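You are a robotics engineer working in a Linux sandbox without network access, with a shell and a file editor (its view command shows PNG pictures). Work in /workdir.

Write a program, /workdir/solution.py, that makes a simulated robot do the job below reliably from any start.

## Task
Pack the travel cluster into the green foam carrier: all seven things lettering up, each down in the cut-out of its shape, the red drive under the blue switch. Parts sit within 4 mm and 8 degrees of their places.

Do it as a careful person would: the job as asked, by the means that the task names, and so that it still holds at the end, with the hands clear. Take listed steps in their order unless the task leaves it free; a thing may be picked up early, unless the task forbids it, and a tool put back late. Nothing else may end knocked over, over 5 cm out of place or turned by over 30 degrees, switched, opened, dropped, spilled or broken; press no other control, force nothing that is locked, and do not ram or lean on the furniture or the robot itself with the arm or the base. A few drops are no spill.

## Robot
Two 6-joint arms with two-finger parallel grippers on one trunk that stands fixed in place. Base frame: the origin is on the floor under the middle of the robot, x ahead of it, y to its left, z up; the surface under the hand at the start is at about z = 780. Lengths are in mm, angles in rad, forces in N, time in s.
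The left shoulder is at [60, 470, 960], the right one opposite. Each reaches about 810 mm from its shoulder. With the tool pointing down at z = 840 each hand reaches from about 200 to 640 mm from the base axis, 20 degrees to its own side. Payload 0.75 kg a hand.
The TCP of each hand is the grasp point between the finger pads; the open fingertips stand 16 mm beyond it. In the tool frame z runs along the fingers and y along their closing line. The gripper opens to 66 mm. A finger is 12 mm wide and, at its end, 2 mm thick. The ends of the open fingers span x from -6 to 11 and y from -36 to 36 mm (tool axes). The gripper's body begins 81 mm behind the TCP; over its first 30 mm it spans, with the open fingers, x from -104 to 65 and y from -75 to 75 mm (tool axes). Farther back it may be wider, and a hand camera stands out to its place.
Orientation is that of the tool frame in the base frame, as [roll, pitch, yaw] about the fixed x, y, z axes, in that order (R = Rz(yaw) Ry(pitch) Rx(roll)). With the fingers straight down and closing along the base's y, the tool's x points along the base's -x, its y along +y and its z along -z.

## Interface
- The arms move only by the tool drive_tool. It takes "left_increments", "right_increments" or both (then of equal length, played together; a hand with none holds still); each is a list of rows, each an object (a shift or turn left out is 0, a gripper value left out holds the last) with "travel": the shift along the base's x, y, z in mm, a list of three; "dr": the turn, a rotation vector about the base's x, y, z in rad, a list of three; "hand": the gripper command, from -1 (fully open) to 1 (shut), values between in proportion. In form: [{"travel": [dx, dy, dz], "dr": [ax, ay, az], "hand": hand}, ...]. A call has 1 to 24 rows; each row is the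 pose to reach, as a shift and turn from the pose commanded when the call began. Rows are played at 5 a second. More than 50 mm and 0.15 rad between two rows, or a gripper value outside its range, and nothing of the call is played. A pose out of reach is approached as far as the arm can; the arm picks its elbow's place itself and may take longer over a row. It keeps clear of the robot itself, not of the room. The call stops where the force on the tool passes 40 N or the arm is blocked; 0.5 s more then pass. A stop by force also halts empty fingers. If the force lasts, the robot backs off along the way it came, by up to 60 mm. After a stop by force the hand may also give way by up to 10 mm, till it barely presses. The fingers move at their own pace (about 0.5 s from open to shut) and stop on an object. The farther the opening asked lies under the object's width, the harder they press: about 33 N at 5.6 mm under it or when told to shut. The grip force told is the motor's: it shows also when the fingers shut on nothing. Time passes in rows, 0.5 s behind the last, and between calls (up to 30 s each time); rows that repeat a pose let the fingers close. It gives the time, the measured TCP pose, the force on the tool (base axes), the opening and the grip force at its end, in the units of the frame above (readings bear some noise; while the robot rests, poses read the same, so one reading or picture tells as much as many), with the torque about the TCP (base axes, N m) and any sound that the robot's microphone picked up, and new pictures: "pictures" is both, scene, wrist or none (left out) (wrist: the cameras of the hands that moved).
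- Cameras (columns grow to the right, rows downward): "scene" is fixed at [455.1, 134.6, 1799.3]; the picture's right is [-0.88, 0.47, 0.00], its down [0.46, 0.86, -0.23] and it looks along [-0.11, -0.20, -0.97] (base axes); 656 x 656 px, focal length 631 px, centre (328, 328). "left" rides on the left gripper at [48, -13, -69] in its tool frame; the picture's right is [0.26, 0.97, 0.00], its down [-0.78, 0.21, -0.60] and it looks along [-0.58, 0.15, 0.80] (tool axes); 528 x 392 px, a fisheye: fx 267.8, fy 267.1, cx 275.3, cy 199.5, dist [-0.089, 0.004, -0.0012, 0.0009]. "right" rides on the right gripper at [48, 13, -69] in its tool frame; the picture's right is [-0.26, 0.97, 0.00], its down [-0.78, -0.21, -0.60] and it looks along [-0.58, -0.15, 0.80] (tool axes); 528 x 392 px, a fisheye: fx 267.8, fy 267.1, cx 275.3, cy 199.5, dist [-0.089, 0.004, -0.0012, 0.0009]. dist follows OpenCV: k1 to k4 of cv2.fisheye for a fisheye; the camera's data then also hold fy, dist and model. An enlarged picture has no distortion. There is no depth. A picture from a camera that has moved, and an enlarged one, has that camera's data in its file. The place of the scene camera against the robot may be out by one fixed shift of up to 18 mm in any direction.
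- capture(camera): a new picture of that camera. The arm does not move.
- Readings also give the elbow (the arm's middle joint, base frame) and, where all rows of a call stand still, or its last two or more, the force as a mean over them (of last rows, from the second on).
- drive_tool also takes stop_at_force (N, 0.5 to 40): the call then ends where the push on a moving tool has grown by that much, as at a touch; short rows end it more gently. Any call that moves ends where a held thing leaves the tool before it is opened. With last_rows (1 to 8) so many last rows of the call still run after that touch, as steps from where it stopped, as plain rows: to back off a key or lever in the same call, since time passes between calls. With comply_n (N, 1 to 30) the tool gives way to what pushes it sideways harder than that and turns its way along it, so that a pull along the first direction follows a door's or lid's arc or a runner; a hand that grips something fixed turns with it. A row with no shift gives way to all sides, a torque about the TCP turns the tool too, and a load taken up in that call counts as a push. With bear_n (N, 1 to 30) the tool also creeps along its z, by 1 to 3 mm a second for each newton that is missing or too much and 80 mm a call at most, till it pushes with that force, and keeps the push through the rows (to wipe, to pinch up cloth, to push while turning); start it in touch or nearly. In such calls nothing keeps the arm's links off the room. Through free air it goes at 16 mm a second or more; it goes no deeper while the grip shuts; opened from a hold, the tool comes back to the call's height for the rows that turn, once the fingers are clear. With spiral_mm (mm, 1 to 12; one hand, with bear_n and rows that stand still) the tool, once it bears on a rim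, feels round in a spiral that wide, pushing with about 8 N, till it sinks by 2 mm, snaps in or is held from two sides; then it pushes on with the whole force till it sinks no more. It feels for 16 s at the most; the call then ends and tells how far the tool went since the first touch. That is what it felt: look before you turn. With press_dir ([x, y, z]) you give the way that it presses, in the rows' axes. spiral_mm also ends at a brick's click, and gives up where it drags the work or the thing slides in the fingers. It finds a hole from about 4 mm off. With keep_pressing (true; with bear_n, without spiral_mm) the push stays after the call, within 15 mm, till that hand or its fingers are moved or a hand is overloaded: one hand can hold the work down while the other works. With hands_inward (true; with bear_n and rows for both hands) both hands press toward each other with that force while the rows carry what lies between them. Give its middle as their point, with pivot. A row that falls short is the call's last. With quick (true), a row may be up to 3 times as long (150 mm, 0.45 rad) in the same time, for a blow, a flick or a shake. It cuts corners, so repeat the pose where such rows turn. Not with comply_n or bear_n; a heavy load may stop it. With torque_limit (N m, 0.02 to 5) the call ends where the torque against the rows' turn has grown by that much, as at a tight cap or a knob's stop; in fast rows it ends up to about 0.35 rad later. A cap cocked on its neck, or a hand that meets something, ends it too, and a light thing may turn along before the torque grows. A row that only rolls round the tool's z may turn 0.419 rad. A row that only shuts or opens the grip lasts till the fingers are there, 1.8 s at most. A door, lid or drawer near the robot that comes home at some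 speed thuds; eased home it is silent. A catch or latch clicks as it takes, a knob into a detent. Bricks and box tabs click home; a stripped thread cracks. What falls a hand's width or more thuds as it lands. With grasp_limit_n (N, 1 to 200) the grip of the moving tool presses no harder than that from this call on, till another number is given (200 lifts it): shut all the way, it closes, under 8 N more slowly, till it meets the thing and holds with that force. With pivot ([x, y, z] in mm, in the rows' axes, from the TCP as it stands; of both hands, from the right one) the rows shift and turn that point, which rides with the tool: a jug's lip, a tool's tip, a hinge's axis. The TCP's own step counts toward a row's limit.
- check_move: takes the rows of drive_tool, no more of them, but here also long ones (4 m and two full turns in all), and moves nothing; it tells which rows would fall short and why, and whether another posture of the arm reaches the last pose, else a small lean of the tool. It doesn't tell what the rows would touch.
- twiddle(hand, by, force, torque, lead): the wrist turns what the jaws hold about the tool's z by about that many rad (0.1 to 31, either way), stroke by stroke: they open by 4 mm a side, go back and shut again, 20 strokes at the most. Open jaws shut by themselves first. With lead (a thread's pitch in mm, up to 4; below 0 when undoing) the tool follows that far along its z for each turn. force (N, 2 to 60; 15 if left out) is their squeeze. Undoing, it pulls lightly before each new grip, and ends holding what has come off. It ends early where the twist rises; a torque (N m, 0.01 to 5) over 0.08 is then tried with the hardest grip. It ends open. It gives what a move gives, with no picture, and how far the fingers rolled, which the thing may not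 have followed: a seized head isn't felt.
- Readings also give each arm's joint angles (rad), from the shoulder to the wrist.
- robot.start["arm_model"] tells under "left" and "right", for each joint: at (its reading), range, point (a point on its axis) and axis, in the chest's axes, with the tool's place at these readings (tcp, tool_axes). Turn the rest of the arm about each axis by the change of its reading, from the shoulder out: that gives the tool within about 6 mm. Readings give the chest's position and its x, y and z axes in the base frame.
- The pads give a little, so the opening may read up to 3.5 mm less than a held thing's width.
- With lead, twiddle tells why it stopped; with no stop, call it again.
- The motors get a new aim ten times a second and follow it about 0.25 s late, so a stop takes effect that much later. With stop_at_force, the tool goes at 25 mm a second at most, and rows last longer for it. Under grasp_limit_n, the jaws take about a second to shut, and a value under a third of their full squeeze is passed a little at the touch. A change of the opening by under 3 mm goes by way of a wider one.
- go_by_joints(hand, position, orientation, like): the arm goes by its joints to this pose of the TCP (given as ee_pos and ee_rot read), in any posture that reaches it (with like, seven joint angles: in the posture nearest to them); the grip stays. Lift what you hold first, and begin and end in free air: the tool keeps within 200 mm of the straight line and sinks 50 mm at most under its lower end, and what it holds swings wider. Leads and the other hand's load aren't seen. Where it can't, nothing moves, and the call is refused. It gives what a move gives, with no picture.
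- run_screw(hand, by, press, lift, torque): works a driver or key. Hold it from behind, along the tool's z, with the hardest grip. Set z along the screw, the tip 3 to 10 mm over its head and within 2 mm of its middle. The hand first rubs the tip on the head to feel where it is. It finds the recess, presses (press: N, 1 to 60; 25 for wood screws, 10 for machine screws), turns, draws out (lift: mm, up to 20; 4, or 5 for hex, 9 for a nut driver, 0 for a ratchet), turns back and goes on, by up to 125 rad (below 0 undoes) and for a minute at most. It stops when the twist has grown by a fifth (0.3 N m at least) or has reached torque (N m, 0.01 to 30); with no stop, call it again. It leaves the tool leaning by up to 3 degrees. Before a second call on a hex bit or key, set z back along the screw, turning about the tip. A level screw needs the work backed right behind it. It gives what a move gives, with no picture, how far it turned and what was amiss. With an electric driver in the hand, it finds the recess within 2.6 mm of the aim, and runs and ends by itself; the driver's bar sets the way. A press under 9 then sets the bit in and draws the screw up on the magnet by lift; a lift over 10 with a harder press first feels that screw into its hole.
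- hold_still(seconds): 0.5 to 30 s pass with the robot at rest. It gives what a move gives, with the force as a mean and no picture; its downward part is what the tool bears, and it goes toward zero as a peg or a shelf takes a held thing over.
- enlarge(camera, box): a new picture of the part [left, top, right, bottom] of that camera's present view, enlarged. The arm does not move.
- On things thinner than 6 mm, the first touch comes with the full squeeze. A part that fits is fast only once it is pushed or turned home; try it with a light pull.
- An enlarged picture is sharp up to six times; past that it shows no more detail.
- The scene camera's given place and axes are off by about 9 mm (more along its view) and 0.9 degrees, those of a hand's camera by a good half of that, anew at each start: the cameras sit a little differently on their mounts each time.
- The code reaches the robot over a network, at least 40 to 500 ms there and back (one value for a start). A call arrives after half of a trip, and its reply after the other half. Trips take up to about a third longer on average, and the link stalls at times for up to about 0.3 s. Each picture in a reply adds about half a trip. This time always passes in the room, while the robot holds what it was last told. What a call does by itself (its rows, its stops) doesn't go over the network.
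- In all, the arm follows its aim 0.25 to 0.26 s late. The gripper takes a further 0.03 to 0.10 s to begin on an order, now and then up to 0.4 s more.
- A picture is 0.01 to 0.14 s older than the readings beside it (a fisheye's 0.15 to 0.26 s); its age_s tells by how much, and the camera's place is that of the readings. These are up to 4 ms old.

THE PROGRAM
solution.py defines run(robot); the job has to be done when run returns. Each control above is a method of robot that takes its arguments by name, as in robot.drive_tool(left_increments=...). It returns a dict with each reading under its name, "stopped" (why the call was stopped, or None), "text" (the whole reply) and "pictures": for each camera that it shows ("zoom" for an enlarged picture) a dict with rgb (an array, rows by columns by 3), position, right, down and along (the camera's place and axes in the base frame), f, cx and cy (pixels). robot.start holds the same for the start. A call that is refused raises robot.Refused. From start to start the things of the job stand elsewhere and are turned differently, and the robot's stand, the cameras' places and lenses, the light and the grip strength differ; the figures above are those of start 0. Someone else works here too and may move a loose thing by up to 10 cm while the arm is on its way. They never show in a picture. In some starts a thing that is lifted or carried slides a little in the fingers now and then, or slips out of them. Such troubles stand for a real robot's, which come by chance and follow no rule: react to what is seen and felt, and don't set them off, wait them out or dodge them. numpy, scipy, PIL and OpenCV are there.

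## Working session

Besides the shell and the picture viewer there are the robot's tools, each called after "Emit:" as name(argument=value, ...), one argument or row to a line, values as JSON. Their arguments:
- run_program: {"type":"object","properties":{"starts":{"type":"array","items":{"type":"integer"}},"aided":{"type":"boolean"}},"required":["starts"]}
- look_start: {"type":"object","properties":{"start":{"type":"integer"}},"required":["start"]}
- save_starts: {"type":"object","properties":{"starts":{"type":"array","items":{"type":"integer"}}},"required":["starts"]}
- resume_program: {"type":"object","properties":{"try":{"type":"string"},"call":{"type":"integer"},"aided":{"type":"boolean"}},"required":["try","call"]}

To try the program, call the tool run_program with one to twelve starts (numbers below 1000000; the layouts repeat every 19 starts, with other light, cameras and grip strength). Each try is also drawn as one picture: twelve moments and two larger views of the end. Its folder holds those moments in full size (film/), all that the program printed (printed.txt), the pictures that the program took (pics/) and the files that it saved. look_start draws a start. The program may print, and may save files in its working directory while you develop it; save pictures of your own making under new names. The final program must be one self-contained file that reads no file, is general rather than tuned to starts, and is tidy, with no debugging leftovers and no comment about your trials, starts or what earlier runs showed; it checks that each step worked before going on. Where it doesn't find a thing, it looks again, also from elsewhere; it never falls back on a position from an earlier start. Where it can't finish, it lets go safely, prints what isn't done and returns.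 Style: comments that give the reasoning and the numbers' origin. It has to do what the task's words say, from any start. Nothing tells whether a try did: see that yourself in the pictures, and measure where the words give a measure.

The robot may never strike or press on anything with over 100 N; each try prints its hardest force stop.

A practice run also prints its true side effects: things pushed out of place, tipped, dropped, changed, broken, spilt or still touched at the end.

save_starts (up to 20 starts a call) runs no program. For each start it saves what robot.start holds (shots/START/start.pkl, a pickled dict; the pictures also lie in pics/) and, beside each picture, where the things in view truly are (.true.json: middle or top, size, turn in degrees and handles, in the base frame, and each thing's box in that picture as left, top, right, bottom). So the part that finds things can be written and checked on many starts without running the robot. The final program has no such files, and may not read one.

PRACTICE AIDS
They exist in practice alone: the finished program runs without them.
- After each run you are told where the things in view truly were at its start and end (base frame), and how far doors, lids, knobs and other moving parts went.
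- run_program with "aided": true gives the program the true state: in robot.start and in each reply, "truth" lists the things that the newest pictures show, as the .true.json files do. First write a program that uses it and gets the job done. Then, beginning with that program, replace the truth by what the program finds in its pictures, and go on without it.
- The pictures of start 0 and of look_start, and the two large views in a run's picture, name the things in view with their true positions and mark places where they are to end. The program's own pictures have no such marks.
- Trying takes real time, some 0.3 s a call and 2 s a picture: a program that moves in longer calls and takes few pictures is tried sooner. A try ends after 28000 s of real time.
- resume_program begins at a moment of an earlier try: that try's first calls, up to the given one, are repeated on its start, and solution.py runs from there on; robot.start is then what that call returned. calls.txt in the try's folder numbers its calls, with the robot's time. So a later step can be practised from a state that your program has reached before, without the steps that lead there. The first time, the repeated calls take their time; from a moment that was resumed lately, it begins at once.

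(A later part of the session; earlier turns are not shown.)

View /tmp/sheet.png

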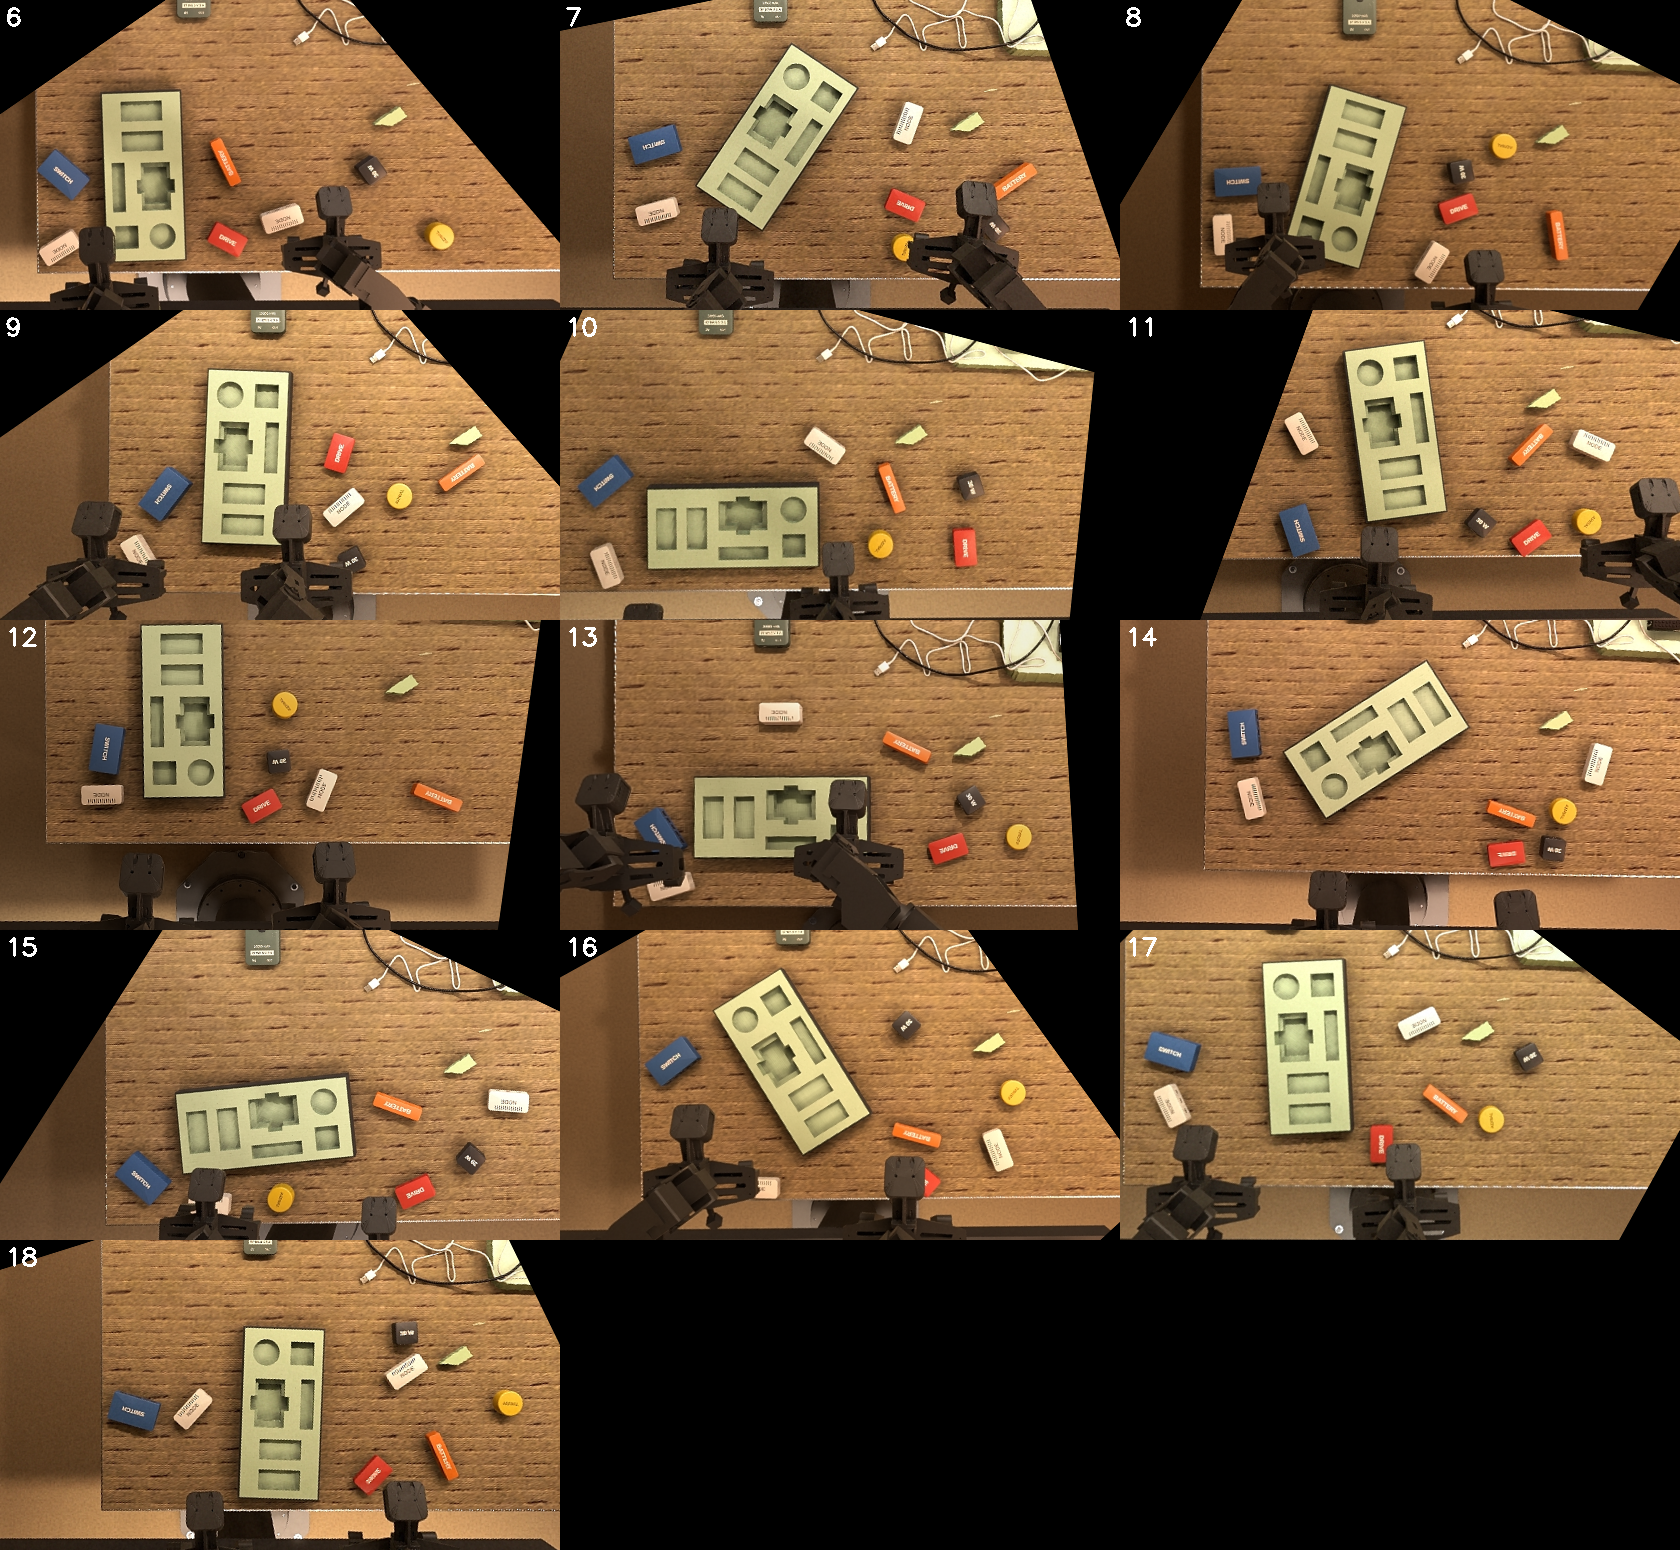

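```bash
cd /workdir; mkdir -p dev; cat > dev/explore1.py <<'E'
import numpy as np, pickle, os, sys
from scipy.spatial.transform import Rotation as Rot
def run(robot):
    print(os.getcwd(), os.path.exists('/workdir/dev'), sys.version)
    st=robot.start
    print(st.get('truth'))
    log=[]
    cmd={h:[np.array(st[h+'_ee_pos']),Rot.from_euler('xyz',st[h+'_ee_rot'])] for h in('left','right')}
    def move(h,p,R,pic='none',**k):
        p0,R0=cmd[h]; d=np.array(p)-p0; w=(R*R0.inv()).as_rotvec()
        n=int(max(1,np.ceil(np.linalg.norm(d)/30),np.ceil(np.linalg.norm(w)/0.13)))
        rows=[{'travel':list(d*i/n),'dr':list(w*i/n)} for i in range(1,n+1)]
        r=robot.drive_tool(**{h+'_increments':rows},pictures=pic,**k)
        cmd[h]=[np.array(p,float),R]
        print(p,'->',r[h+'_ee_pos'],np.degrees((Rot.from_euler('xyz',r[h+'_ee_rot'])*R.inv()).as_rotvec()).round(2),r[h+'_wrist_force'],r['time_s'],r['stopped'])
        log.append(r)
        return r
    def down(yaw): return Rot.from_euler('xyz',[np.pi,0,np.pi+yaw])
    r=move('left',[250,450,1050],down(0))
    print(r['text'])
    r=move('right',[250,-450,1050],down(0),'scene')
    print(r['text'])
    b=[t for t in r['truth'] if 'carrier' in t['name']][0] if isinstance(r['truth'],list) else [t for t in r['truth']['things'] if 'carrier' in t['name']][0]
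    print(b)
    r=robot.enlarge(camera='scene',box=[347,315,473,441]); log.append(r); print(r['text'])
    r=robot.enlarge(camera='scene',box=[347,410,473,536]); log.append(r)
    for z in (1000,930,880,850):
        r=move('left',[474,112,z],down(0),'wrist')
    print(r['text'])
    r=robot.enlarge(camera='left',box=[140,60,400,320]); log.append(r); print(r['text'])
    r=robot.drive_tool(left_increments=[{'hand':1}],pictures='wrist'); log.append(r)
    r=robot.drive_tool(left_increments=[{'hand':0}],pictures='wrist'); log.append(r); print(r['text'])
    pickle.dump(log,open('log.pkl','wb'))
E
cp dev/explore1.py solution.py
```

```text
(no output)
```

Emit:
run_program(
  starts=[1],
  aided=true,
)

```text
start 1: the program ran to its end; ended at 15 s after 11 calls; force stops 0; side effects: none; picture: runs/003_start1/film.png
truly, at the start (base frame, mm): green foam carrier middle [474.0, 112.0, 797.0], turned 10.0 degrees; red pocket drive middle [453.0, -266.0, 788.0], turned 117.0 degrees; blue pocket switch middle [556.0, 319.0, 791.0], turned -101.0 degrees; white slim node middle [336.0, 320.0, 791.0], turned 17.0 degrees; white slim node middle [407.0, -62.0, 791.0], turned -102.0 degrees; orange battery middle [300.0, -65.0, 792.0], turned 45.0 degrees; black charger middle [471.0, -415.0, 794.0], turned -59.0 degrees; yellow puck aerial middle [533.0, -108.0, 791.0], turned 3.0 degrees; foam wedge middle [556.0, -313.0, 789.0], turned -90.0 degrees
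truly, at the end (base frame, mm): green foam carrier middle [474.0, 112.0, 797.0], turned 10.0 degrees; red pocket drive middle [453.0, -266.0, 788.0], turned 117.0 degrees; blue pocket switch middle [556.0, 319.0, 791.0], turned -101.0 degrees; white slim node middle [336.0, 320.0, 791.0], turned 17.0 degrees; white slim node middle [407.0, -62.0, 791.0], turned -102.0 degrees; orange battery middle [300.0, -65.0, 792.0], turned 45.0 degrees; black charger middle [471.0, -415.0, 794.0], turned -59.0 degrees; yellow puck aerial middle [533.0, -108.0, 791.0], turned 3.0 degrees; power bank middle [825.0, 80.0, 788.0], turned -90.0 degrees; router lead usb plug middle [715.0, -140.0, 784.0], turned 37.0 degrees; charge level button middle [830.0, 80.0, 798.0], slid to -0.0 (shut 0.0, open 1.0); foam wedge middle [556.0, -313.0, 789.0], turned -90.0 degrees
truly, parts that move: charge level button slides from 0 (shut) to 1 (open) mm: -0 at the start, -0 to -0 on the way, -0 at the end
9, -0.31, -0.01]
right_grip_width: 66.0
right_grip_force: 0.0
right_joint angles: [0.094, -0.557, 0.0, 2.1, 0.012, 1.593, 0.096]
right_elbow: [-48.0, -479.9, 1246.0]
right joints allow a turn about the tool's z of: [2.967, -3.142]
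chest position: [0.1, -0.0, 960.0]
chest axes: [[1.0, 0.0, 0.0], [0.0, 1.0, 0.0], [0.0, 0.0, 1.0]]
{'name': 'green foam carrier', 'centre': [474.0, 112.0, 797.0], 'size': [342.0, 162.0, 34.0], 'yaw': 10.0, 'tilt': 0, 'foot_top_z': [780.0, 814.0]}
5.21 times; it has an f, cx and cy of its own
[474, 112, 1000] -> [473.3, 113.6, 997.3] [-0.21  0.4  -0.09] [-15.7, 13.4, -7.0] 9.1 None
[474, 112, 930] -> [473.2, 114.3, 917.5] [0.49 1.2  0.2 ] [19.3, -16.5, 1.1] 10.4 None
[474, 112, 880] -> [473.5, 114.4, 880.5] [-0.38  0.23  0.32] [4.3, -3.7, 3.9] 11.4 None
[474, 112, 850] -> [471.9, 113.8, 853.7] [-0.49 -0.    0.21] [2.0, -1.7, 4.1] 12.2 None
time_s: 12.2
left_ee_pos: [471.9, 113.8, 853.7]
left_ee_rot: [-3.133, 0.0, -3.138]
left_wrist_force: [2.0, -1.7, 4.1]
left_torque: [0.12, 0.26, -0.01]
left_grip_width: 66.0
left_grip_force: 0.0
left_joint angles: [0.71, 0.782, 0.0, 1.051, 0.007, 1.304, 0.71]
left_elbow: [252.1, 305.0, 1130.8]
right_ee_pos: [250.9, -450.4, 1053.6]
right_ee_rot: [3.129, 0.002, 3.138]
right_wrist_force: [6.0, 0.9, 2.8]
right_torque: [-0.05, -0.16, -0.01]
right_grip_width: 66.0
right_grip_force: 0.0
right_joint angles: [0.089, -0.559, 0.0, 2.105, 0.012, 1.595, 0.093]
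right_elbow: [-48.0, -479.9, 1246.0]
left joints allow a turn about the tool's z of: [3.665, -2.269]
chest position: [0.1, -0.0, 960.0]
chest axes: [[1.0, 0.0, 0.0], [0.0, 1.0, 0.0], [0.0, 0.0, 1.0]]
1.55 times; it has an f, cx and cy of its own
time_s: 14.6
left_ee_pos: [471.8, 114.8, 849.6]
left_ee_rot: [-3.137, 0.0, 3.141]
left_wrist_force: [5.2, -3.6, 3.3]
left_mean force: [1.62, -0.94, 2.69]
left_torque: [0.29, 0.24, 0.01]
left_grip_width: 32.9
left_grip_force: 0.0
left_joint angles: [0.71, 0.785, 0.0, 1.056, 0.003, 1.297, 0.709]
left_elbow: [253.1, 303.9, 1130.1]
right_ee_pos: [250.4, -450.4, 1053.5]
right_ee_rot: [3.129, 0.0, 3.138]
right_wrist_force: [5.4, 1.5, 1.3]
right_mean force: [5.28, 0.7, 1.58]
right_torque: [-0.05, -0.14, -0.03]
right_grip_width: 66.0
right_grip_force: 0.1
right_joint angles: [0.089, -0.559, 0.0, 2.105, 0.012, 1.595, 0.093]
right_elbow: [-48.0, -479.9, 1246.0]
left joints allow a turn about the tool's z of: [3.665, -2.269]
chest position: [0.1, -0.0, 960.0]
chest axes: [[1.0, 0.0, 0.0], [0.0, 1.0, 0.0], [0.0, 0.0, 1.0]]
```

```bash
cd /workdir; ls -R runs/003_start1; head -12 runs/003_start1/printed.txt | cut -c1-400; cat runs/003_start1/calls.txt | cut -c1-200
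```

```text
runs/003_start1:
calls.txt
film
film.png
log.pkl
pics
printed.txt
solution.py

runs/003_start1/film:
00_0s.png
01_0s.png
02_5s.png
03_5s.png
04_5s.png
05_5s.png
06_10s.png
07_10s.png
08_10s.png
09_10s.png
10_15s.png
11_15s.png

runs/003_start1/pics:
000_left.json
000_left.png
000_right.json
000_right.png
000_scene.json
000_scene.png
002_scene.json
002_scene.png
003_zoom.json
003_zoom.png
004_zoom.json
004_zoom.png
005_left.json
005_left.png
006_left.json
006_left.png
008_left.json
008_left.png
009_left.json
009_left.png
010_zoom.json
010_zoom.png
011_left.json
011_left.png
012_left.json
012_left.png
/workdir/runs/003_start1 True 3.13.15 (main, Aug  5 2026, 12:25:43) [GCC 15.3.0]
[{'name': 'green foam carrier', 'centre': [474.0, 112.0, 797.0], 'size': [342.0, 162.0, 34.0], 'yaw': 10.0, 'tilt': 0, 'foot_top_z': [780.0, 814.0]}, {'name': 'red pocket drive', 'centre': [453.0, -266.0, 788.0], 'size': [72.0, 44.0, 16.0], 'yaw': 117.0, 'tilt': 0, 'foot_top_z': [780.0, 796.0]}, {'name': 'blue pocket switch', 'centre': [556.0, 319.0, 791.0], 'size': [94.0, 56.0, 23.0], 'yaw': -101
[250, 450, 1050] -> [251.6, 449.6, 1055.3] [-0.72 -0.11 -0.03] [7.4, -1.0, 3.1] 2.6 None
time_s: 2.6
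left_ee_pos: [251.6, 449.6, 1055.3]
left_ee_rot: [-3.129, 0.002, 3.141]
left_wrist_force: [7.4, -1.0, 3.1]
left_torque: [0.01, -0.22, 0.01]
left_grip_width: 66.0
left_grip_force: 0.1
left_joint angles: [0.093, -0.557, 0.0, 2.098, 0.012, 1.599, 0.093]
left_elbow: [-46.9, 480.0, 1245.9]
1 2.6 s drive_tool
2 5.4 s drive_tool
3 5.5 s enlarge
4 5.6 s enlarge
5 9.1 s drive_tool
6 10.4 s drive_tool
7 11.4 s drive_tool
8 12.2 s drive_tool
9 12.4 s enlarge
10 13.6 s drive_tool
11 14.6 s drive_tool
```

```bash
cd /workdir/runs/003_start1/pics; python3 -c "
import cv2,numpy as np
a=[cv2.imread(f) for f in ['003_zoom.png','004_zoom.png']]
print([x.shape for x in a])
cv2.imwrite('/tmp/a.png',np.hstack(a))
a=[cv2.imread(f+'_left.png') for f in ['005','006','008','009','011','012']]
cv2.imwrite('/tmp/b.png',np.vstack([np.hstack(a[:3]),np.hstack(a[3:])]))
print(cv2.imread('010_zoom.png').shape)
"; cat 003_zoom.json 010_zoom.json 009_left.json
```

```text
[(656, 656, 3), (656, 656, 3)]
(528, 528, 3)
{"position": [676.8, 58.0, 1795.6], "right": [-0.3494, 0.937, 0.0], "down": [0.886, 0.3304, -0.3255], "along": [-0.305, -0.1137, -0.9455], "f": 3024.4, "cx": -98.9, "cy": 67.7, "age_s": 0.089}{"position": [423.5, 102.3, 922.8], "right": [-0.2586, 0.9659, -0.008], "down": [0.7741, 0.2122, 0.5965], "along": [0.5779, 0.148, -0.8026], "f": 416.1, "cx": 277.9, "cy": 288.8, "age_s": 0.239}{"position": [423.6, 102.3, 923.1], "right": [-0.2586, 0.9659, -0.0076], "down": [0.7743, 0.2121, 0.5963], "along": [0.5776, 0.1483, -0.8028], "f": 267.8, "cx": 275.3, "cy": 199.5, "fy": 267.1, "dist": [-0.089, 0.004, -0.0012, 0.0009], "model": "fisheye", "age_s": 0.252}
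```

View /tmp/a.png

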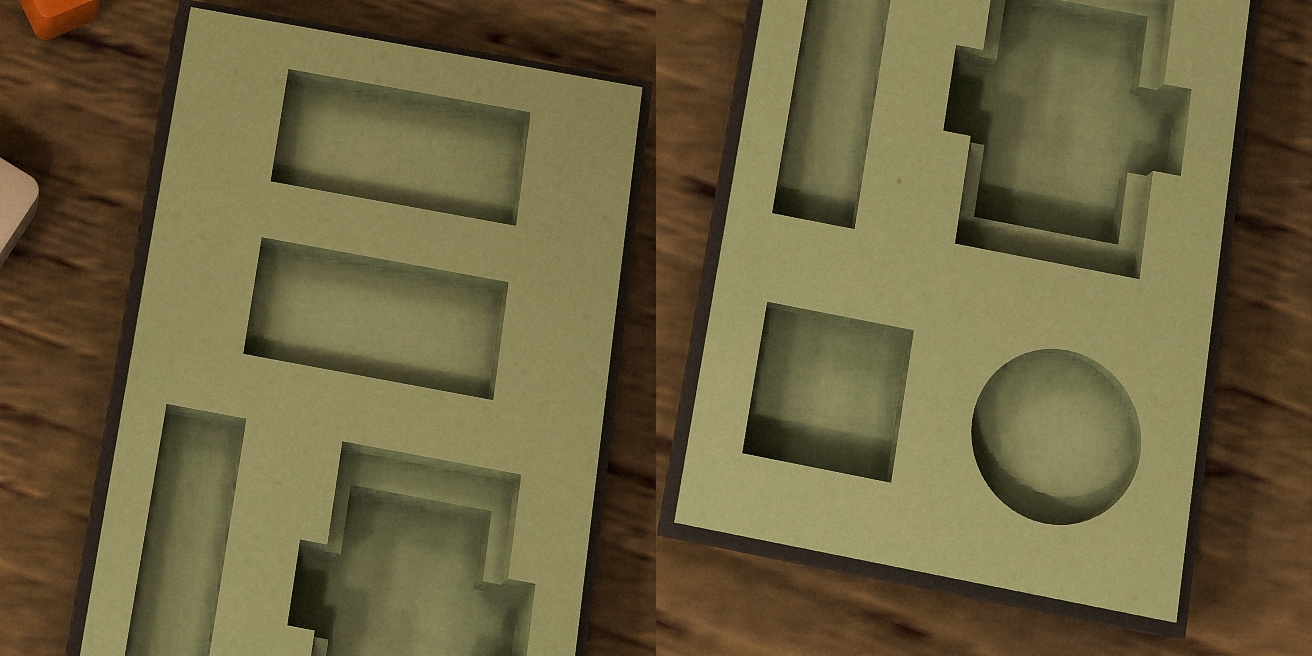

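View /tmp/b.png

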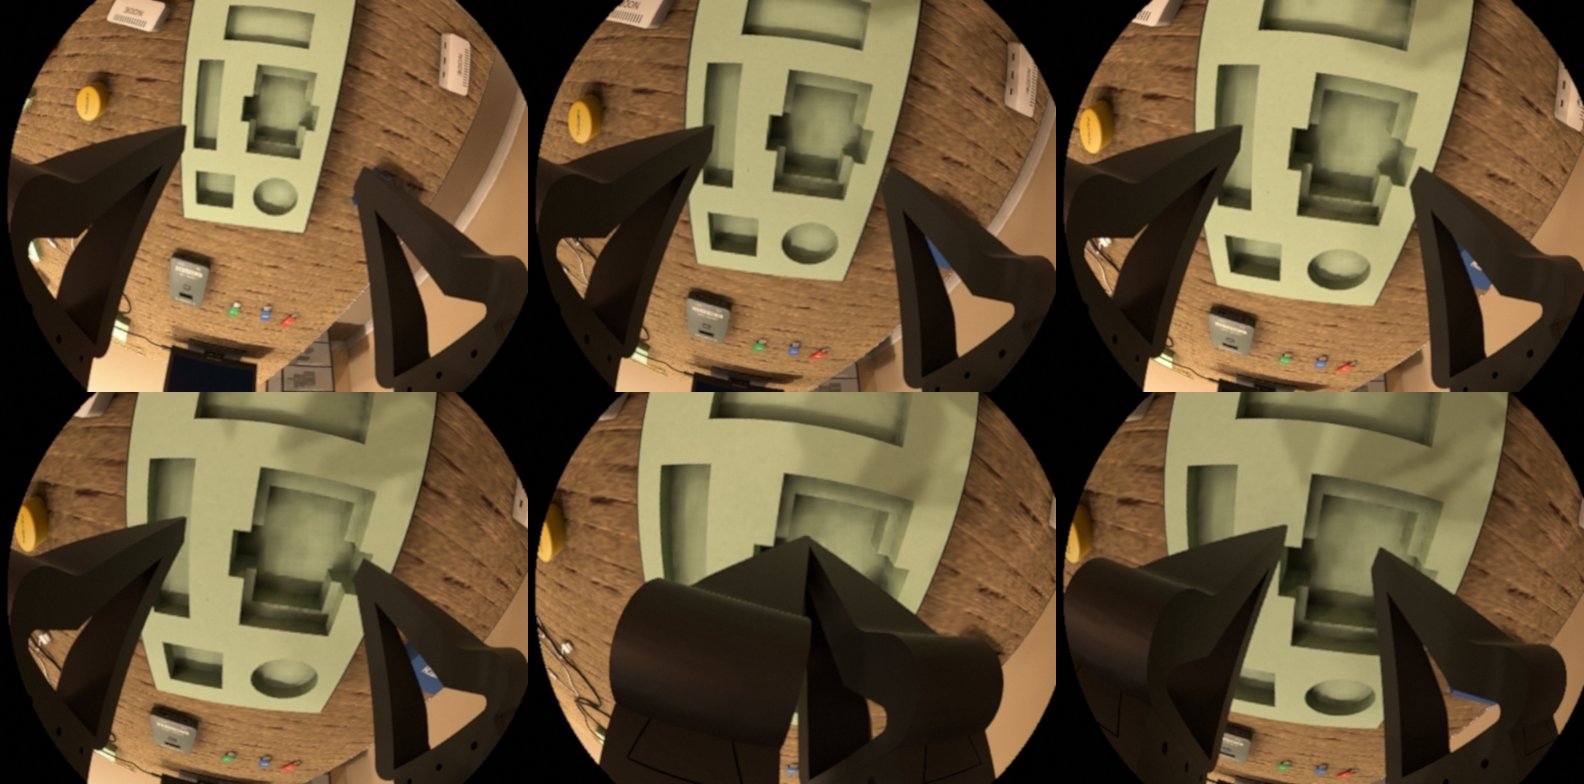

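```bash
cd /workdir; cat > /tmp/m.py <<'E'
import pickle,numpy as np,cv2
log=pickle.load(open('runs/003_start1/log.pkl','rb'))
def rect(p,z,s=0.25):
    a=np.radians(10); c=np.array([474,112])
    us=np.arange(-180,180,s); vs=np.arange(90,-90,-s)
    U,V=np.meshgrid(us,vs)
    X=c[0]+U*np.cos(a)-V*np.sin(a); Y=c[1]+U*np.sin(a)+V*np.cos(a)
    P=np.stack([X,Y,np.full_like(X,z)],-1)-p['position']
    u=P@p['right']/(P@p['along'])*p['f']+p['cx']; v=P@p['down']/(P@p['along'])*p['f']+p['cy']
    return cv2.remap(p['rgb'],u.astype('f4'),v.astype('f4'),cv2.INTER_LINEAR)
a=rect(log[2]['pictures']['zoom'],814); b=rect(log[3]['pictures']['zoom'],814)
m=np.where(a.sum(2,keepdims=True)>0,a,b); m[:,760:]=b[:,760:]
cv2.imwrite('/tmp/a.png',m[:,:,::-1])
print(log[2].keys())
E
python3 /tmp/m.py
```

```text
dict_keys(['stopped', 'text', '5.21 times; it has an f, cx and cy of its own', 'truth', 'pictures'])
```

View /tmp/a.png

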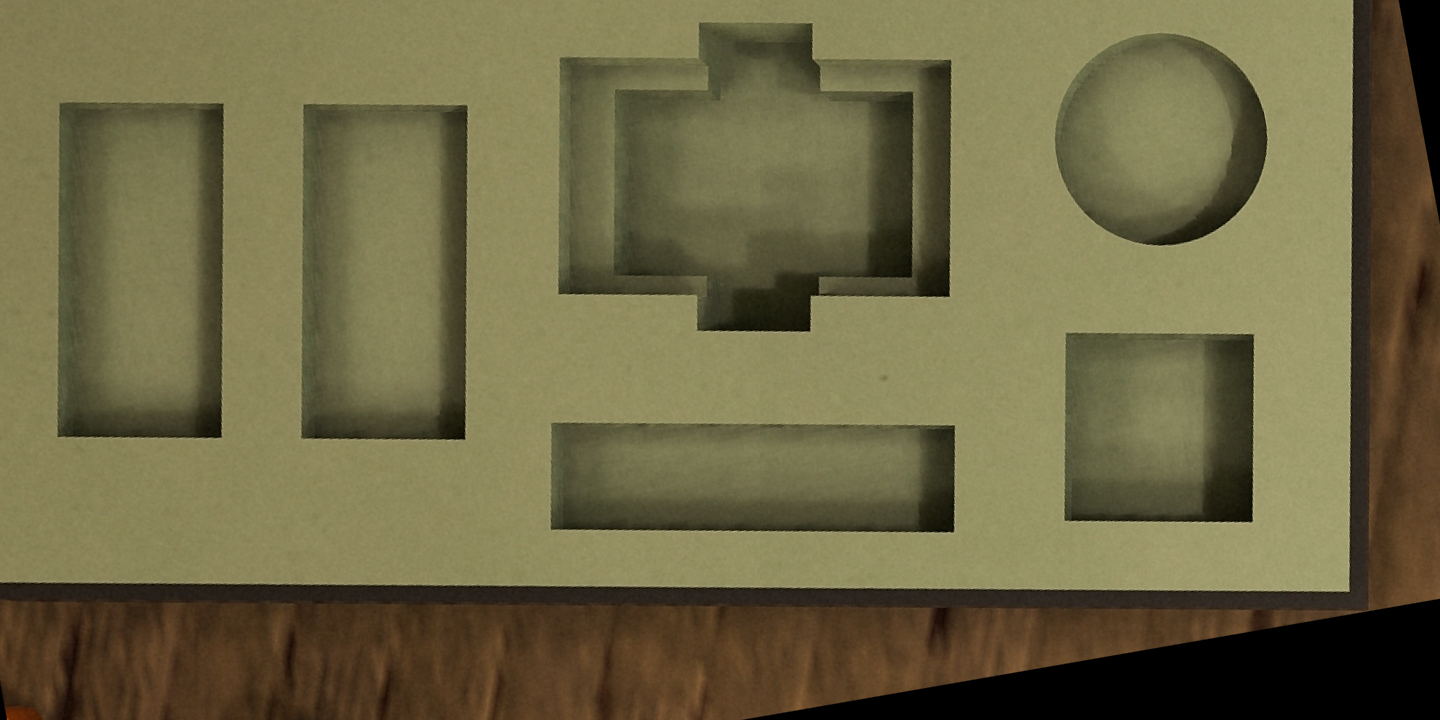

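```bash
cd /workdir; cat > /tmp/r.py <<'E'
import json,numpy as np
P={'n1':(-134,0),'n2':(-73,0),'switch':(19,24),'battery':(19,-50),'aerial':(120,34),'charger':(120,-38)}
L=np.array([60,470]);R=np.array([60,-470])
for s in range(19):
    T=json.load(open(f'shots/{s}/pics/000_scene.true.json'))['things']
    c=T[0]; a=np.radians(c['yaw']); M=np.array([[np.cos(a),-np.sin(a)],[np.sin(a),np.cos(a)]])
    o=[]
    for k,v in P.items():
        p=c['centre'][:2]+M@v
        o.append(f"{k[:3]} {np.linalg.norm(p-L):.0f}/{np.linalg.norm(p-R):.0f}")
    print(s,'pocket',' '.join(o))
    print('     thing',' '.join(f"{t['name'].split()[-1][:3]} {np.linalg.norm(t['centre'][:2]-L):.0f}/{np.linalg.norm(t['centre'][:2]-R):.0f}" for t in T[1:8]))
E
python3 /tmp/r.py
```

```text
0 pocket n1 449/647 n2 490/673 swi 545/741 bat 591/680 aer 624/809 cha 663/754
     thing dri 717/396 swi 443/849 nod 299/805 nod 753/549 bat 946/416 cha 848/310 aer 623/537
1 pocket n1 474/626 n2 504/664 swi 542/745 bat 598/694 aer 608/826 cha 656/781
     thing dri 834/443 swi 518/932 nod 314/837 nod 635/536 bat 586/471 cha 976/415 aer 747/596
2 pocket n1 448/635 n2 485/663 swi 534/733 bat 584/675 aer 610/804 cha 652/751
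     thing dri 776/368 swi 444/902 nod 320/826 nod 655/427 bat 892/394 cha 653/579 aer 793/620
3 pocket n1 521/662 n2 567/612 swi 655/555 bat 615/508 aer 745/494 cha 710/440
     thing dri 681/377 swi 505/820 nod 361/749 nod 898/502 bat 1014/299 cha 785/631 aer 897/328
4 pocket n1 683/642 n2 661/698 swi 613/777 bat 686/802 aer 591/871 cha 663/892
     thing dri 751/393 swi 421/950 nod 337/810 nod 825/600 bat 853/456 cha 943/410 aer 546/581
5 pocket n1 729/731 n2 675/697 swi 609/632 bat 570/699 aer 535/585 cha 490/654
     thing dri 847/415 swi 440/921 nod 435/786 nod 696/402 bat 638/391 cha 778/340 aer 913/356
6 pocket n1 565/874 n2 510/838 swi 445/770 bat 405/835 aer 377/717 cha 328/784
     thing dri 475/590 swi 390/946 nod 243/905 nod 591/515 bat 571/675 cha 794/459 aer 870/275
7 pocket n1 484/708 n2 544/706 swi 633/738 bat 643/665 aer 734/769 cha 741/700
     thing dri 736/433 swi 479/903 nod 356/840 nod 828/566 bat 950/384 cha 880/308 aer 701/374
8 pocket n1 699/730 n2 644/700 swi 575/640 bat 539/710 aer 499/602 cha 456/672
     thing dri 729/454 swi 442/845 nod 332/827 nod 633/423 bat 892/307 cha 770/512 aer 871/514
9 pocket n1 549/585 n2 587/618 swi 637/694 bat 687/639 aer 711/770 cha 754/722
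     thing dri 782/553 swi 475/752 nod 349/745 nod 734/461 bat 971/427 cha 705/374 aer 841/419
10 pocket n1 369/809 n2 405/754 swi 486/684 bat 438/649 aer 569/606 cha 529/566
     thing dri 837/305 swi 410/959 nod 246/898 nod 696/641 bat 752/489 cha 894/416 aer 679/421
11 pocket n1 651/524 n2 679/571 swi 711/660 bat 771/622 aer 769/751 cha 822/717
     thing dri 849/299 swi 447/662 nod 593/761 nod 1033/451 bat 925/472 cha 765/381 aer 965/300
12 pocket n1 758/898 n2 705/852 swi 641/770 bat 600/825 aer 570/696 cha 523/754
     thing dri 617/561 swi 507/878 nod 420/842 nod 733/498 bat 930/381 cha 697/597 aer 782/678
13 pocket n1 453/749 n2 493/695 swi 576/632 bat 530/591 aer 661/562 cha 622/514
     thing dri 797/355 swi 364/835 nod 291/781 nod 695/775 bat 824/568 cha 876/419 aer 934/322
14 pocket n1 818/677 n2 759/679 swi 664/668 bat 683/740 aer 563/687 cha 584/754
     thing dri 785/342 swi 549/897 nod 438/815 nod 1025/459 bat 824/407 cha 877/307 aer 923/373
15 pocket n1 520/686 n2 567/639 swi 656/590 bat 619/537 aer 748/538 cha 715/478
     thing dri 827/284 swi 372/743 nod 442/602 nod 1065/422 bat 863/451 cha 953/310 aer 573/478
16 pocket n1 615/552 n2 621/610 swi 619/705 bat 690/686 aer 647/804 cha 713/787
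     thing dri 728/333 swi 504/878 nod 420/611 nod 894/293 bat 753/402 cha 854/598 aer 964/399
17 pocket n1 517/699 n2 561/736 swi 619/815 bat 663/763 aer 700/895 cha 737/848
     thing dri 586/549 swi 505/1001 nod 399/952 nod 797/674 bat 737/513 cha 928/519 aer 801/434
18 pocket n1 582/481 n2 613/513 swi 648/589 bat 706/535 aer 710/666 cha 761/619
     thing dri 762/337 swi 452/800 nod 527/701 nod 910/490 bat 906/305 cha 949/564 aer 1068/403
```

```bash
cd /workdir; cat > dev/lib0.py <<'E'
import numpy as np, pickle
from scipy.spatial.transform import Rotation as Rot
def down(yaw,pitch=0):
    return Rot.from_euler('z',yaw)*Rot.from_euler('y',-pitch)*Rot.from_euler('xyz',[np.pi,0,np.pi])
class R0:
    def __init__(s,robot):
        s.r=robot; st=robot.start; s.log=[]; s.last=st
        s.cmd={h:[np.array(st[h+'_ee_pos'],float),Rot.from_euler('xyz',st[h+'_ee_rot'])] for h in('left','right')}
    def rec(s,r,tag,h=None):
        r=dict(r); r['tag']=tag
        if h: r['cmd']=(s.cmd[h][0].copy(),s.cmd[h][1].as_matrix())
        s.log.append(r)
        if 'left_ee_pos' in r: s.last=r
        return r
    def show(s,h,r,tag=''):
        p,R=s.cmd[h]
        print(tag,h,p.round(1),'err',(np.array(r[h+'_ee_pos'])-p).round(1),np.degrees((Rot.from_euler('xyz',r[h+'_ee_rot'])*R.inv()).as_rotvec()).round(2),'F',r[h+'_wrist_force'],'g',r[h+'_grip_width'],r[h+'_grip_force'],'t',r['time_s'],r['stopped'] or '')
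    def move(s,h,p,R=None,pic='none',step=30,hold=0,hand=None,tag='',**k):
        p0,R0=s.cmd[h]; R=R0 if R is None else R
        d=np.array(p)-p0; w=(R*R0.inv()).as_rotvec()
        n=int(max(1,np.ceil(np.linalg.norm(d)/step),np.ceil(np.linalg.norm(w)/0.13)))
        n=min(n,24-hold)
        rows=[{'travel':list(d*min(i,n)/n),'dr':list(w*min(i,n)/n)} for i in range(1,n+1+hold)]
        if hand is not None:
            for x in rows: x['hand']=hand
        r=s.r.drive_tool(**{h+'_increments':rows},pictures=pic,**k)
        s.cmd[h]=[np.array(p,float),R]
        s.show(h,r,tag)
        return s.rec(r,tag,h)
    def by(s,h,d,**k): return s.move(h,s.cmd[h][0]+d,**k)
    def zoom(s,cam,box,tag=''): return s.rec(s.r.enlarge(camera=cam,box=[int(x) for x in box]),tag)
    def cap(s,cam,tag=''): return s.rec(s.r.capture(camera=cam),tag)
    def save(s): pickle.dump(s.log,open('log.pkl','wb'))
    def truth(s,name,i=0): return [t for t in s.r.start['truth'] if name in t['name']][i]
E
cat > solution.py <<'E'
import sys; sys.path.insert(0,'/workdir/dev')
from lib0 import *
def run(robot):
    a=R0(robot)
    for name,i,h in [('switch',0,'left'),('node',0,'left'),('drive',0,'right'),('battery',0,'right'),('charger',0,'right'),('aerial',0,'right')]:
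        t=a.truth(name,i); c=np.array(t['centre']); y=np.radians((t['yaw']+90)%180-90)
        a.move(h,[c[0],c[1],920],down(y))
        a.move(h,[c[0],c[1],t['foot_top_z'][1]+30],down(y),hold=3,pic='wrist',tag=name)
        a.zoom(h,[145,30,405,290],tag=name)
        a.move(h,[c[0],c[1],920],down(y))
        if name=='node': a.move(h,[300,400,1000],down(0))
    a.move('right',[300,-400,1000],down(0))
    h='left'
    a.move(h,[420,130,900],down(0))
    r=a.move(h,[420,130,860],down(0),pic='wrist',tag='c')
    for i in range(4):
        r=robot.hold_still(seconds=0.6); a.show(h,r,'hold')
    r=robot.hold_still(seconds=3); a.show(h,r,'hold')
    a.cap(h,'c')
    for d in [(1,0,0)]*3+[(-1,0,0)]*3+[(0,1,0)]*3+[(0,-1,0)]*3+[(0,0,-2)]*4+[(0,0,2)]*4:
        a.by(h,d,hold=3,pic='wrist',tag='c')
    a.save()
E
```

```text
(no output)
```

Emit:
run_program(
  starts=[1],
  aided=true,
)

```text
start 1: the program ran to its end; ended at 82 s after 54 calls; force stops 0; side effects: none; picture: runs/004_start1/film.png
truly, at the start (base frame, mm): green foam carrier middle [474.0, 112.0, 797.0], turned 10.0 degrees; red pocket drive middle [453.0, -266.0, 788.0], turned 117.0 degrees; blue pocket switch middle [556.0, 319.0, 791.0], turned -101.0 degrees; white slim node middle [336.0, 320.0, 791.0], turned 17.0 degrees; white slim node middle [407.0, -62.0, 791.0], turned -102.0 degrees; orange battery middle [300.0, -65.0, 792.0], turned 45.0 degrees; black charger middle [471.0, -415.0, 794.0], turned -59.0 degrees; yellow puck aerial middle [533.0, -108.0, 791.0], turned 3.0 degrees; foam wedge middle [556.0, -313.0, 789.0], turned -90.0 degrees
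truly, at the end (base frame, mm): green foam carrier middle [474.0, 112.0, 797.0], turned 10.0 degrees; red pocket drive middle [453.0, -266.0, 788.0], turned 117.0 degrees; blue pocket switch middle [556.0, 319.0, 791.0], turned -101.0 degrees; white slim node middle [336.0, 320.0, 791.0], turned 17.0 degrees; white slim node middle [407.0, -62.0, 791.0], turned -102.0 degrees; orange battery middle [300.0, -65.0, 792.0], turned 45.0 degrees; black charger middle [471.0, -415.0, 794.0], turned -59.0 degrees; yellow puck aerial middle [533.0, -108.0, 791.0], turned 3.0 degrees; foam wedge middle [556.0, -313.0, 789.0], turned -90.0 degrees; router lead usb plug middle [715.0, -140.0, 784.0], turned 37.0 degrees; power bank middle [825.0, 80.0, 788.0], turned -90.0 degrees; charge level button middle [830.0, 80.0, 798.0], slid to -0.0 (shut 0.0, open 1.0)
truly, parts that move: charge level button slides from 0 (shut) to 1 (open) mm: -0 at the start, -0 to -0 on the way, -0 at the end
4, 4.9] g 66.0 0.1 t 46.5 
hold left [420. 130. 860.] err [-1.3  2.5  2.9] [-0.26 -0.06 -0.03] F [0.7, -0.8, 4.0] g 66.0 0.1 t 47.7 
hold left [420. 130. 860.] err [-1.4  2.6  2.7] [-0.26 -0.06 -0.03] F [0.6, 0.3, 4.1] g 66.0 0.0 t 48.9 
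hold left [420. 130. 860.] err [-1.6  2.5  2.3] [-0.21 -0.06 -0.03] F [1.2, -0.2, 3.8] g 66.0 0.0 t 50.0 
hold left [420. 130. 860.] err [-1.7  2.5  1.8] [-0.21  0.   -0.03] F [0.4, 0.4, 3.4] g 66.0 0.1 t 53.6 
c left [421. 130. 860.] err [-3.   2.8  1.2] [-0.09 -0.    0.03] F [-6.3, 4.6, 1.8] g 66.0 0.0 t 55.1 
c left [422. 130. 860.] err [-3.6  2.5 -0.1] [-0.09  0.11  0.03] F [-9.9, 10.4, -0.8] g 66.0 0.1 t 56.6 
c left [423. 130. 860.] err [-4.4  2.4  0. ] [-0.09  0.11  0.03] F [-9.5, 9.4, 0.3] g 66.0 0.1 t 58.0 
c left [422. 130. 860.] err [-3.3  2.3  0.1] [-0.09  0.11  0.03] F [-7.9, 8.2, -0.4] g 66.0 0.0 t 59.4 
c left [421. 130. 860.] err [-2.2  2.3  0. ] [-0.09  0.11  0.03] F [-3.5, 4.0, 0.6] g 66.0 0.1 t 60.8 
c left [420. 130. 860.] err [-1.3  2.3 -0.1] [0.03 0.11 0.03] F [-1.0, 1.1, 1.5] g 66.0 0.0 t 62.3 
c left [420. 131. 860.] err [-1.4  1.4 -0.3] [0.03 0.11 0.03] F [4.5, -3.6, 1.9] g 66.0 0.0 t 63.7 
c left [420. 132. 860.] err [-2.6  1.6 -2.1] [ 0.09  0.29 -0.02] F [5.6, -5.3, 2.1] g 66.0 0.0 t 65.1 
c left [420. 133. 860.] err [-2.9  1.  -2.5] [ 0.21  0.29 -0.02] F [5.8, -6.8, 1.2] g 66.0 0.0 t 66.6 
c left [420. 132. 860.] err [-3.2  2.  -2.6] [ 0.21  0.29 -0.02] F [5.5, -5.5, 1.2] g 66.0 0.1 t 68.0 
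c left [420. 131. 860.] err [-3.2  3.  -2.6] [ 0.21  0.29 -0.02] F [-1.2, 1.3, -0.2] g 66.0 0.0 t 69.4 
c left [420. 130. 860.] err [-3.1  3.9 -2.5] [ 0.21  0.29 -0.02] F [-8.3, 6.8, -1.3] g 66.0 0.1 t 70.8 
c left [420. 130. 858.] err [-2.9  3.6 -0.4] [ 0.09  0.29 -0.02] F [-2.8, 3.5, 2.7] g 66.0 0.0 t 72.3 
c left [420. 130. 856.] err [-2.1  2.8  1.3] [-0.09 -0.    0.03] F [0.3, -0.3, 3.7] g 66.0 0.2 t 73.7 
c left [420. 130. 854.] err [-1.9  2.5  3. ] [-0.21 -0.11  0.03] F [0.0, -0.1, 3.1] g 66.0 0.0 t 75.1 
c left [420. 130. 852.] err [-1.7  2.5  2.7] [-0.21 -0.11  0.03] F [0.2, 0.4, 3.3] g 66.0 0.1 t 76.6 
c left [420. 130. 854.] err [-1.7  2.5  0.5] [-0.09 -0.    0.03] F [-3.3, 3.5, 1.8] g 66.0 0.0 t 78.0 
c left [420. 130. 856.] err [-2.1  2.8 -1.6] [0.02 0.11 0.03] F [-1.7, 2.1, 0.1] g 66.0 0.0 t 79.4 
c left [420. 130. 858.] err [-2.3  3.1 -3.5] [0.09 0.23 0.03] F [-2.1, 1.8, -1.7] g 66.0 0.0 t 80.8 
c left [420. 130. 860.] err [-3.2  3.7 -5.3] [0.26 0.4  0.02] F [-4.0, 4.4, -1.9] g 66.0 0.0 t 82.3
```

```bash
cd /workdir; head -22 runs/004_start1/printed.txt | cut -c1-170; cat > /tmp/m.py <<'E'
import pickle,numpy as np,cv2
log=pickle.load(open('runs/004_start1/log.pkl','rb'))
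z=[r['pictures']['zoom']['rgb'] for r in log if 'zoom' in r.get('pictures',{})]
w=[p['rgb'] for r in log if r['tag'] not in('c','') for k,p in r.get('pictures',{}).items() if k!='zoom']
cv2.imwrite('/tmp/a.png',np.vstack([np.hstack(z[:3]),np.hstack(z[3:])])[:,:,::-1])
cv2.imwrite('/tmp/b.png',np.vstack([np.hstack(w[:3]),np.hstack(w[3:])])[:,:,::-1])
E
python3 /tmp/m.py
```

```text
 left [556. 319. 920.] err [-4.3  1.2 -0.8] [ 0.99  0.31 -0.24] F [-15.1, 4.9, -3.0] g 66.0 0.1 t 3.0 
switch left [556. 319. 833.] err [-2.1  0.8  3.4] [ 0.77 -0.24 -0.13] F [2.5, -0.5, 4.9] g 66.0 0.0 t 4.8 
 left [556. 319. 920.] err [ -6.1   1.6 -15.6] [1.36 1.58 0.  ] F [2.2, 0.3, -6.9] g 66.0 0.1 t 6.1 
 left [336. 320. 920.] err [-0.9  2.1  0.6] [-0.03  0.41  0.51] F [9.7, -4.3, -0.4] g 66.0 0.1 t 8.5 
node left [336. 320. 832.] err [-0.8  1.2  6.5] [-0.48 -0.51  0.28] F [2.4, -0.7, 5.7] g 66.0 0.1 t 10.3 
 left [336. 320. 920.] err [-4.9  2.4 -3.7] [0.12 0.7  0.11] F [0.6, 0.0, -7.0] g 66.0 0.0 t 11.7 
 left [ 300.  400. 1000.] err [-1.9 -0.4 -0.2] [-0.21  0.4  -0.02] F [2.2, -1.9, -3.7] g 66.0 0.0 t 13.0 
 right [ 453. -266.  920.] err [-2.8 -0.9  3.3] [-0.76 -0.28  0.28] F [-2.3, -1.3, 3.0] g 66.0 0.0 t 15.4 
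drive right [ 453. -266.  826.] err [-0.8  0.   6.1] [-0.49 -0.8   0.  ] F [1.8, 1.7, 5.5] g 66.0 0.0 t 17.4 
 right [ 453. -266.  920.] err [ -4.   -2.1 -10.8] [-1.46  0.84 -0.19] F [0.1, 0.9, -6.7] g 66.0 0.0 t 19.0 
 right [300. -65. 920.] err [-2.5 -4.4 -0.2] [ 0.15  0.71 -0.22] F [-6.1, -10.6, -0.8] g 66.0 0.0 t 22.6 
battery right [300. -65. 834.] err [-0.9 -1.7  4.3] [ 0.79  0.23 -0.22] F [1.2, 1.8, 4.8] g 66.0 0.1 t 24.3 
 right [300. -65. 920.] err [ -2.6  -4.3 -12.2] [-0.87  1.24 -0.11] F [0.6, 0.7, -6.8] g 66.0 0.0 t 25.7 
 right [ 471. -415.  920.] err [-5.1 -1.3  0.5] [-0.19 -0.35  0.18] F [-12.5, -0.8, -2.2] g 66.0 0.0 t 29.1 
charger right [ 471. -415.  838.] err [-1.5 -1.   5. ] [-0.   -0.78  0.13] F [2.1, 0.0, 4.6] g 66.0 0.0 t 30.9 
 right [ 471. -415.  920.] err [-5.5 -1.3 -8.8] [-0.22  0.91  0.07] F [1.0, 0.0, -8.2] g 66.0 0.0 t 32.2 
 right [ 533. -108.  920.] err [ -4.4 -13.7  -2.8] [ 0.25  0.29 -2.74] F [-11.0, -8.7, -0.6] g 66.0 0.0 t 35.1 
aerial right [ 533. -108.  833.] err [ -7.8 -16.  -10.5] [-0.23  1.03 -2.79] F [10.9, 8.0, -0.8] g 66.0 0.1 t 36.9 
 right [ 533. -108.  920.] err [ -4.1 -13.8  -2.4] [ 0.31  0.3  -2.68] F [-10.7, -7.8, 0.0] g 66.0 0.1 t 38.2 
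 right [ 300. -400. 1000.] err [ -0.7 -11.8   3.9] [ 0.6  -0.3  -2.38] F [8.9, 3.9, 2.2] g 66.0 0.0 t 41.5 
 left [420. 130. 900.] err [-3.6  4.   0.2] [-0.09  0.17 -0.09] F [-11.0, 10.6, -2.0] g 66.0 0.1 t 44.3 
c left [420. 130. 860.] err [-1.2  2.2  4.2] [-0.26 -0.06 -0.03] F [0.7, -0.8, 4.5] g 66.0 0.0 t 45.3 
```

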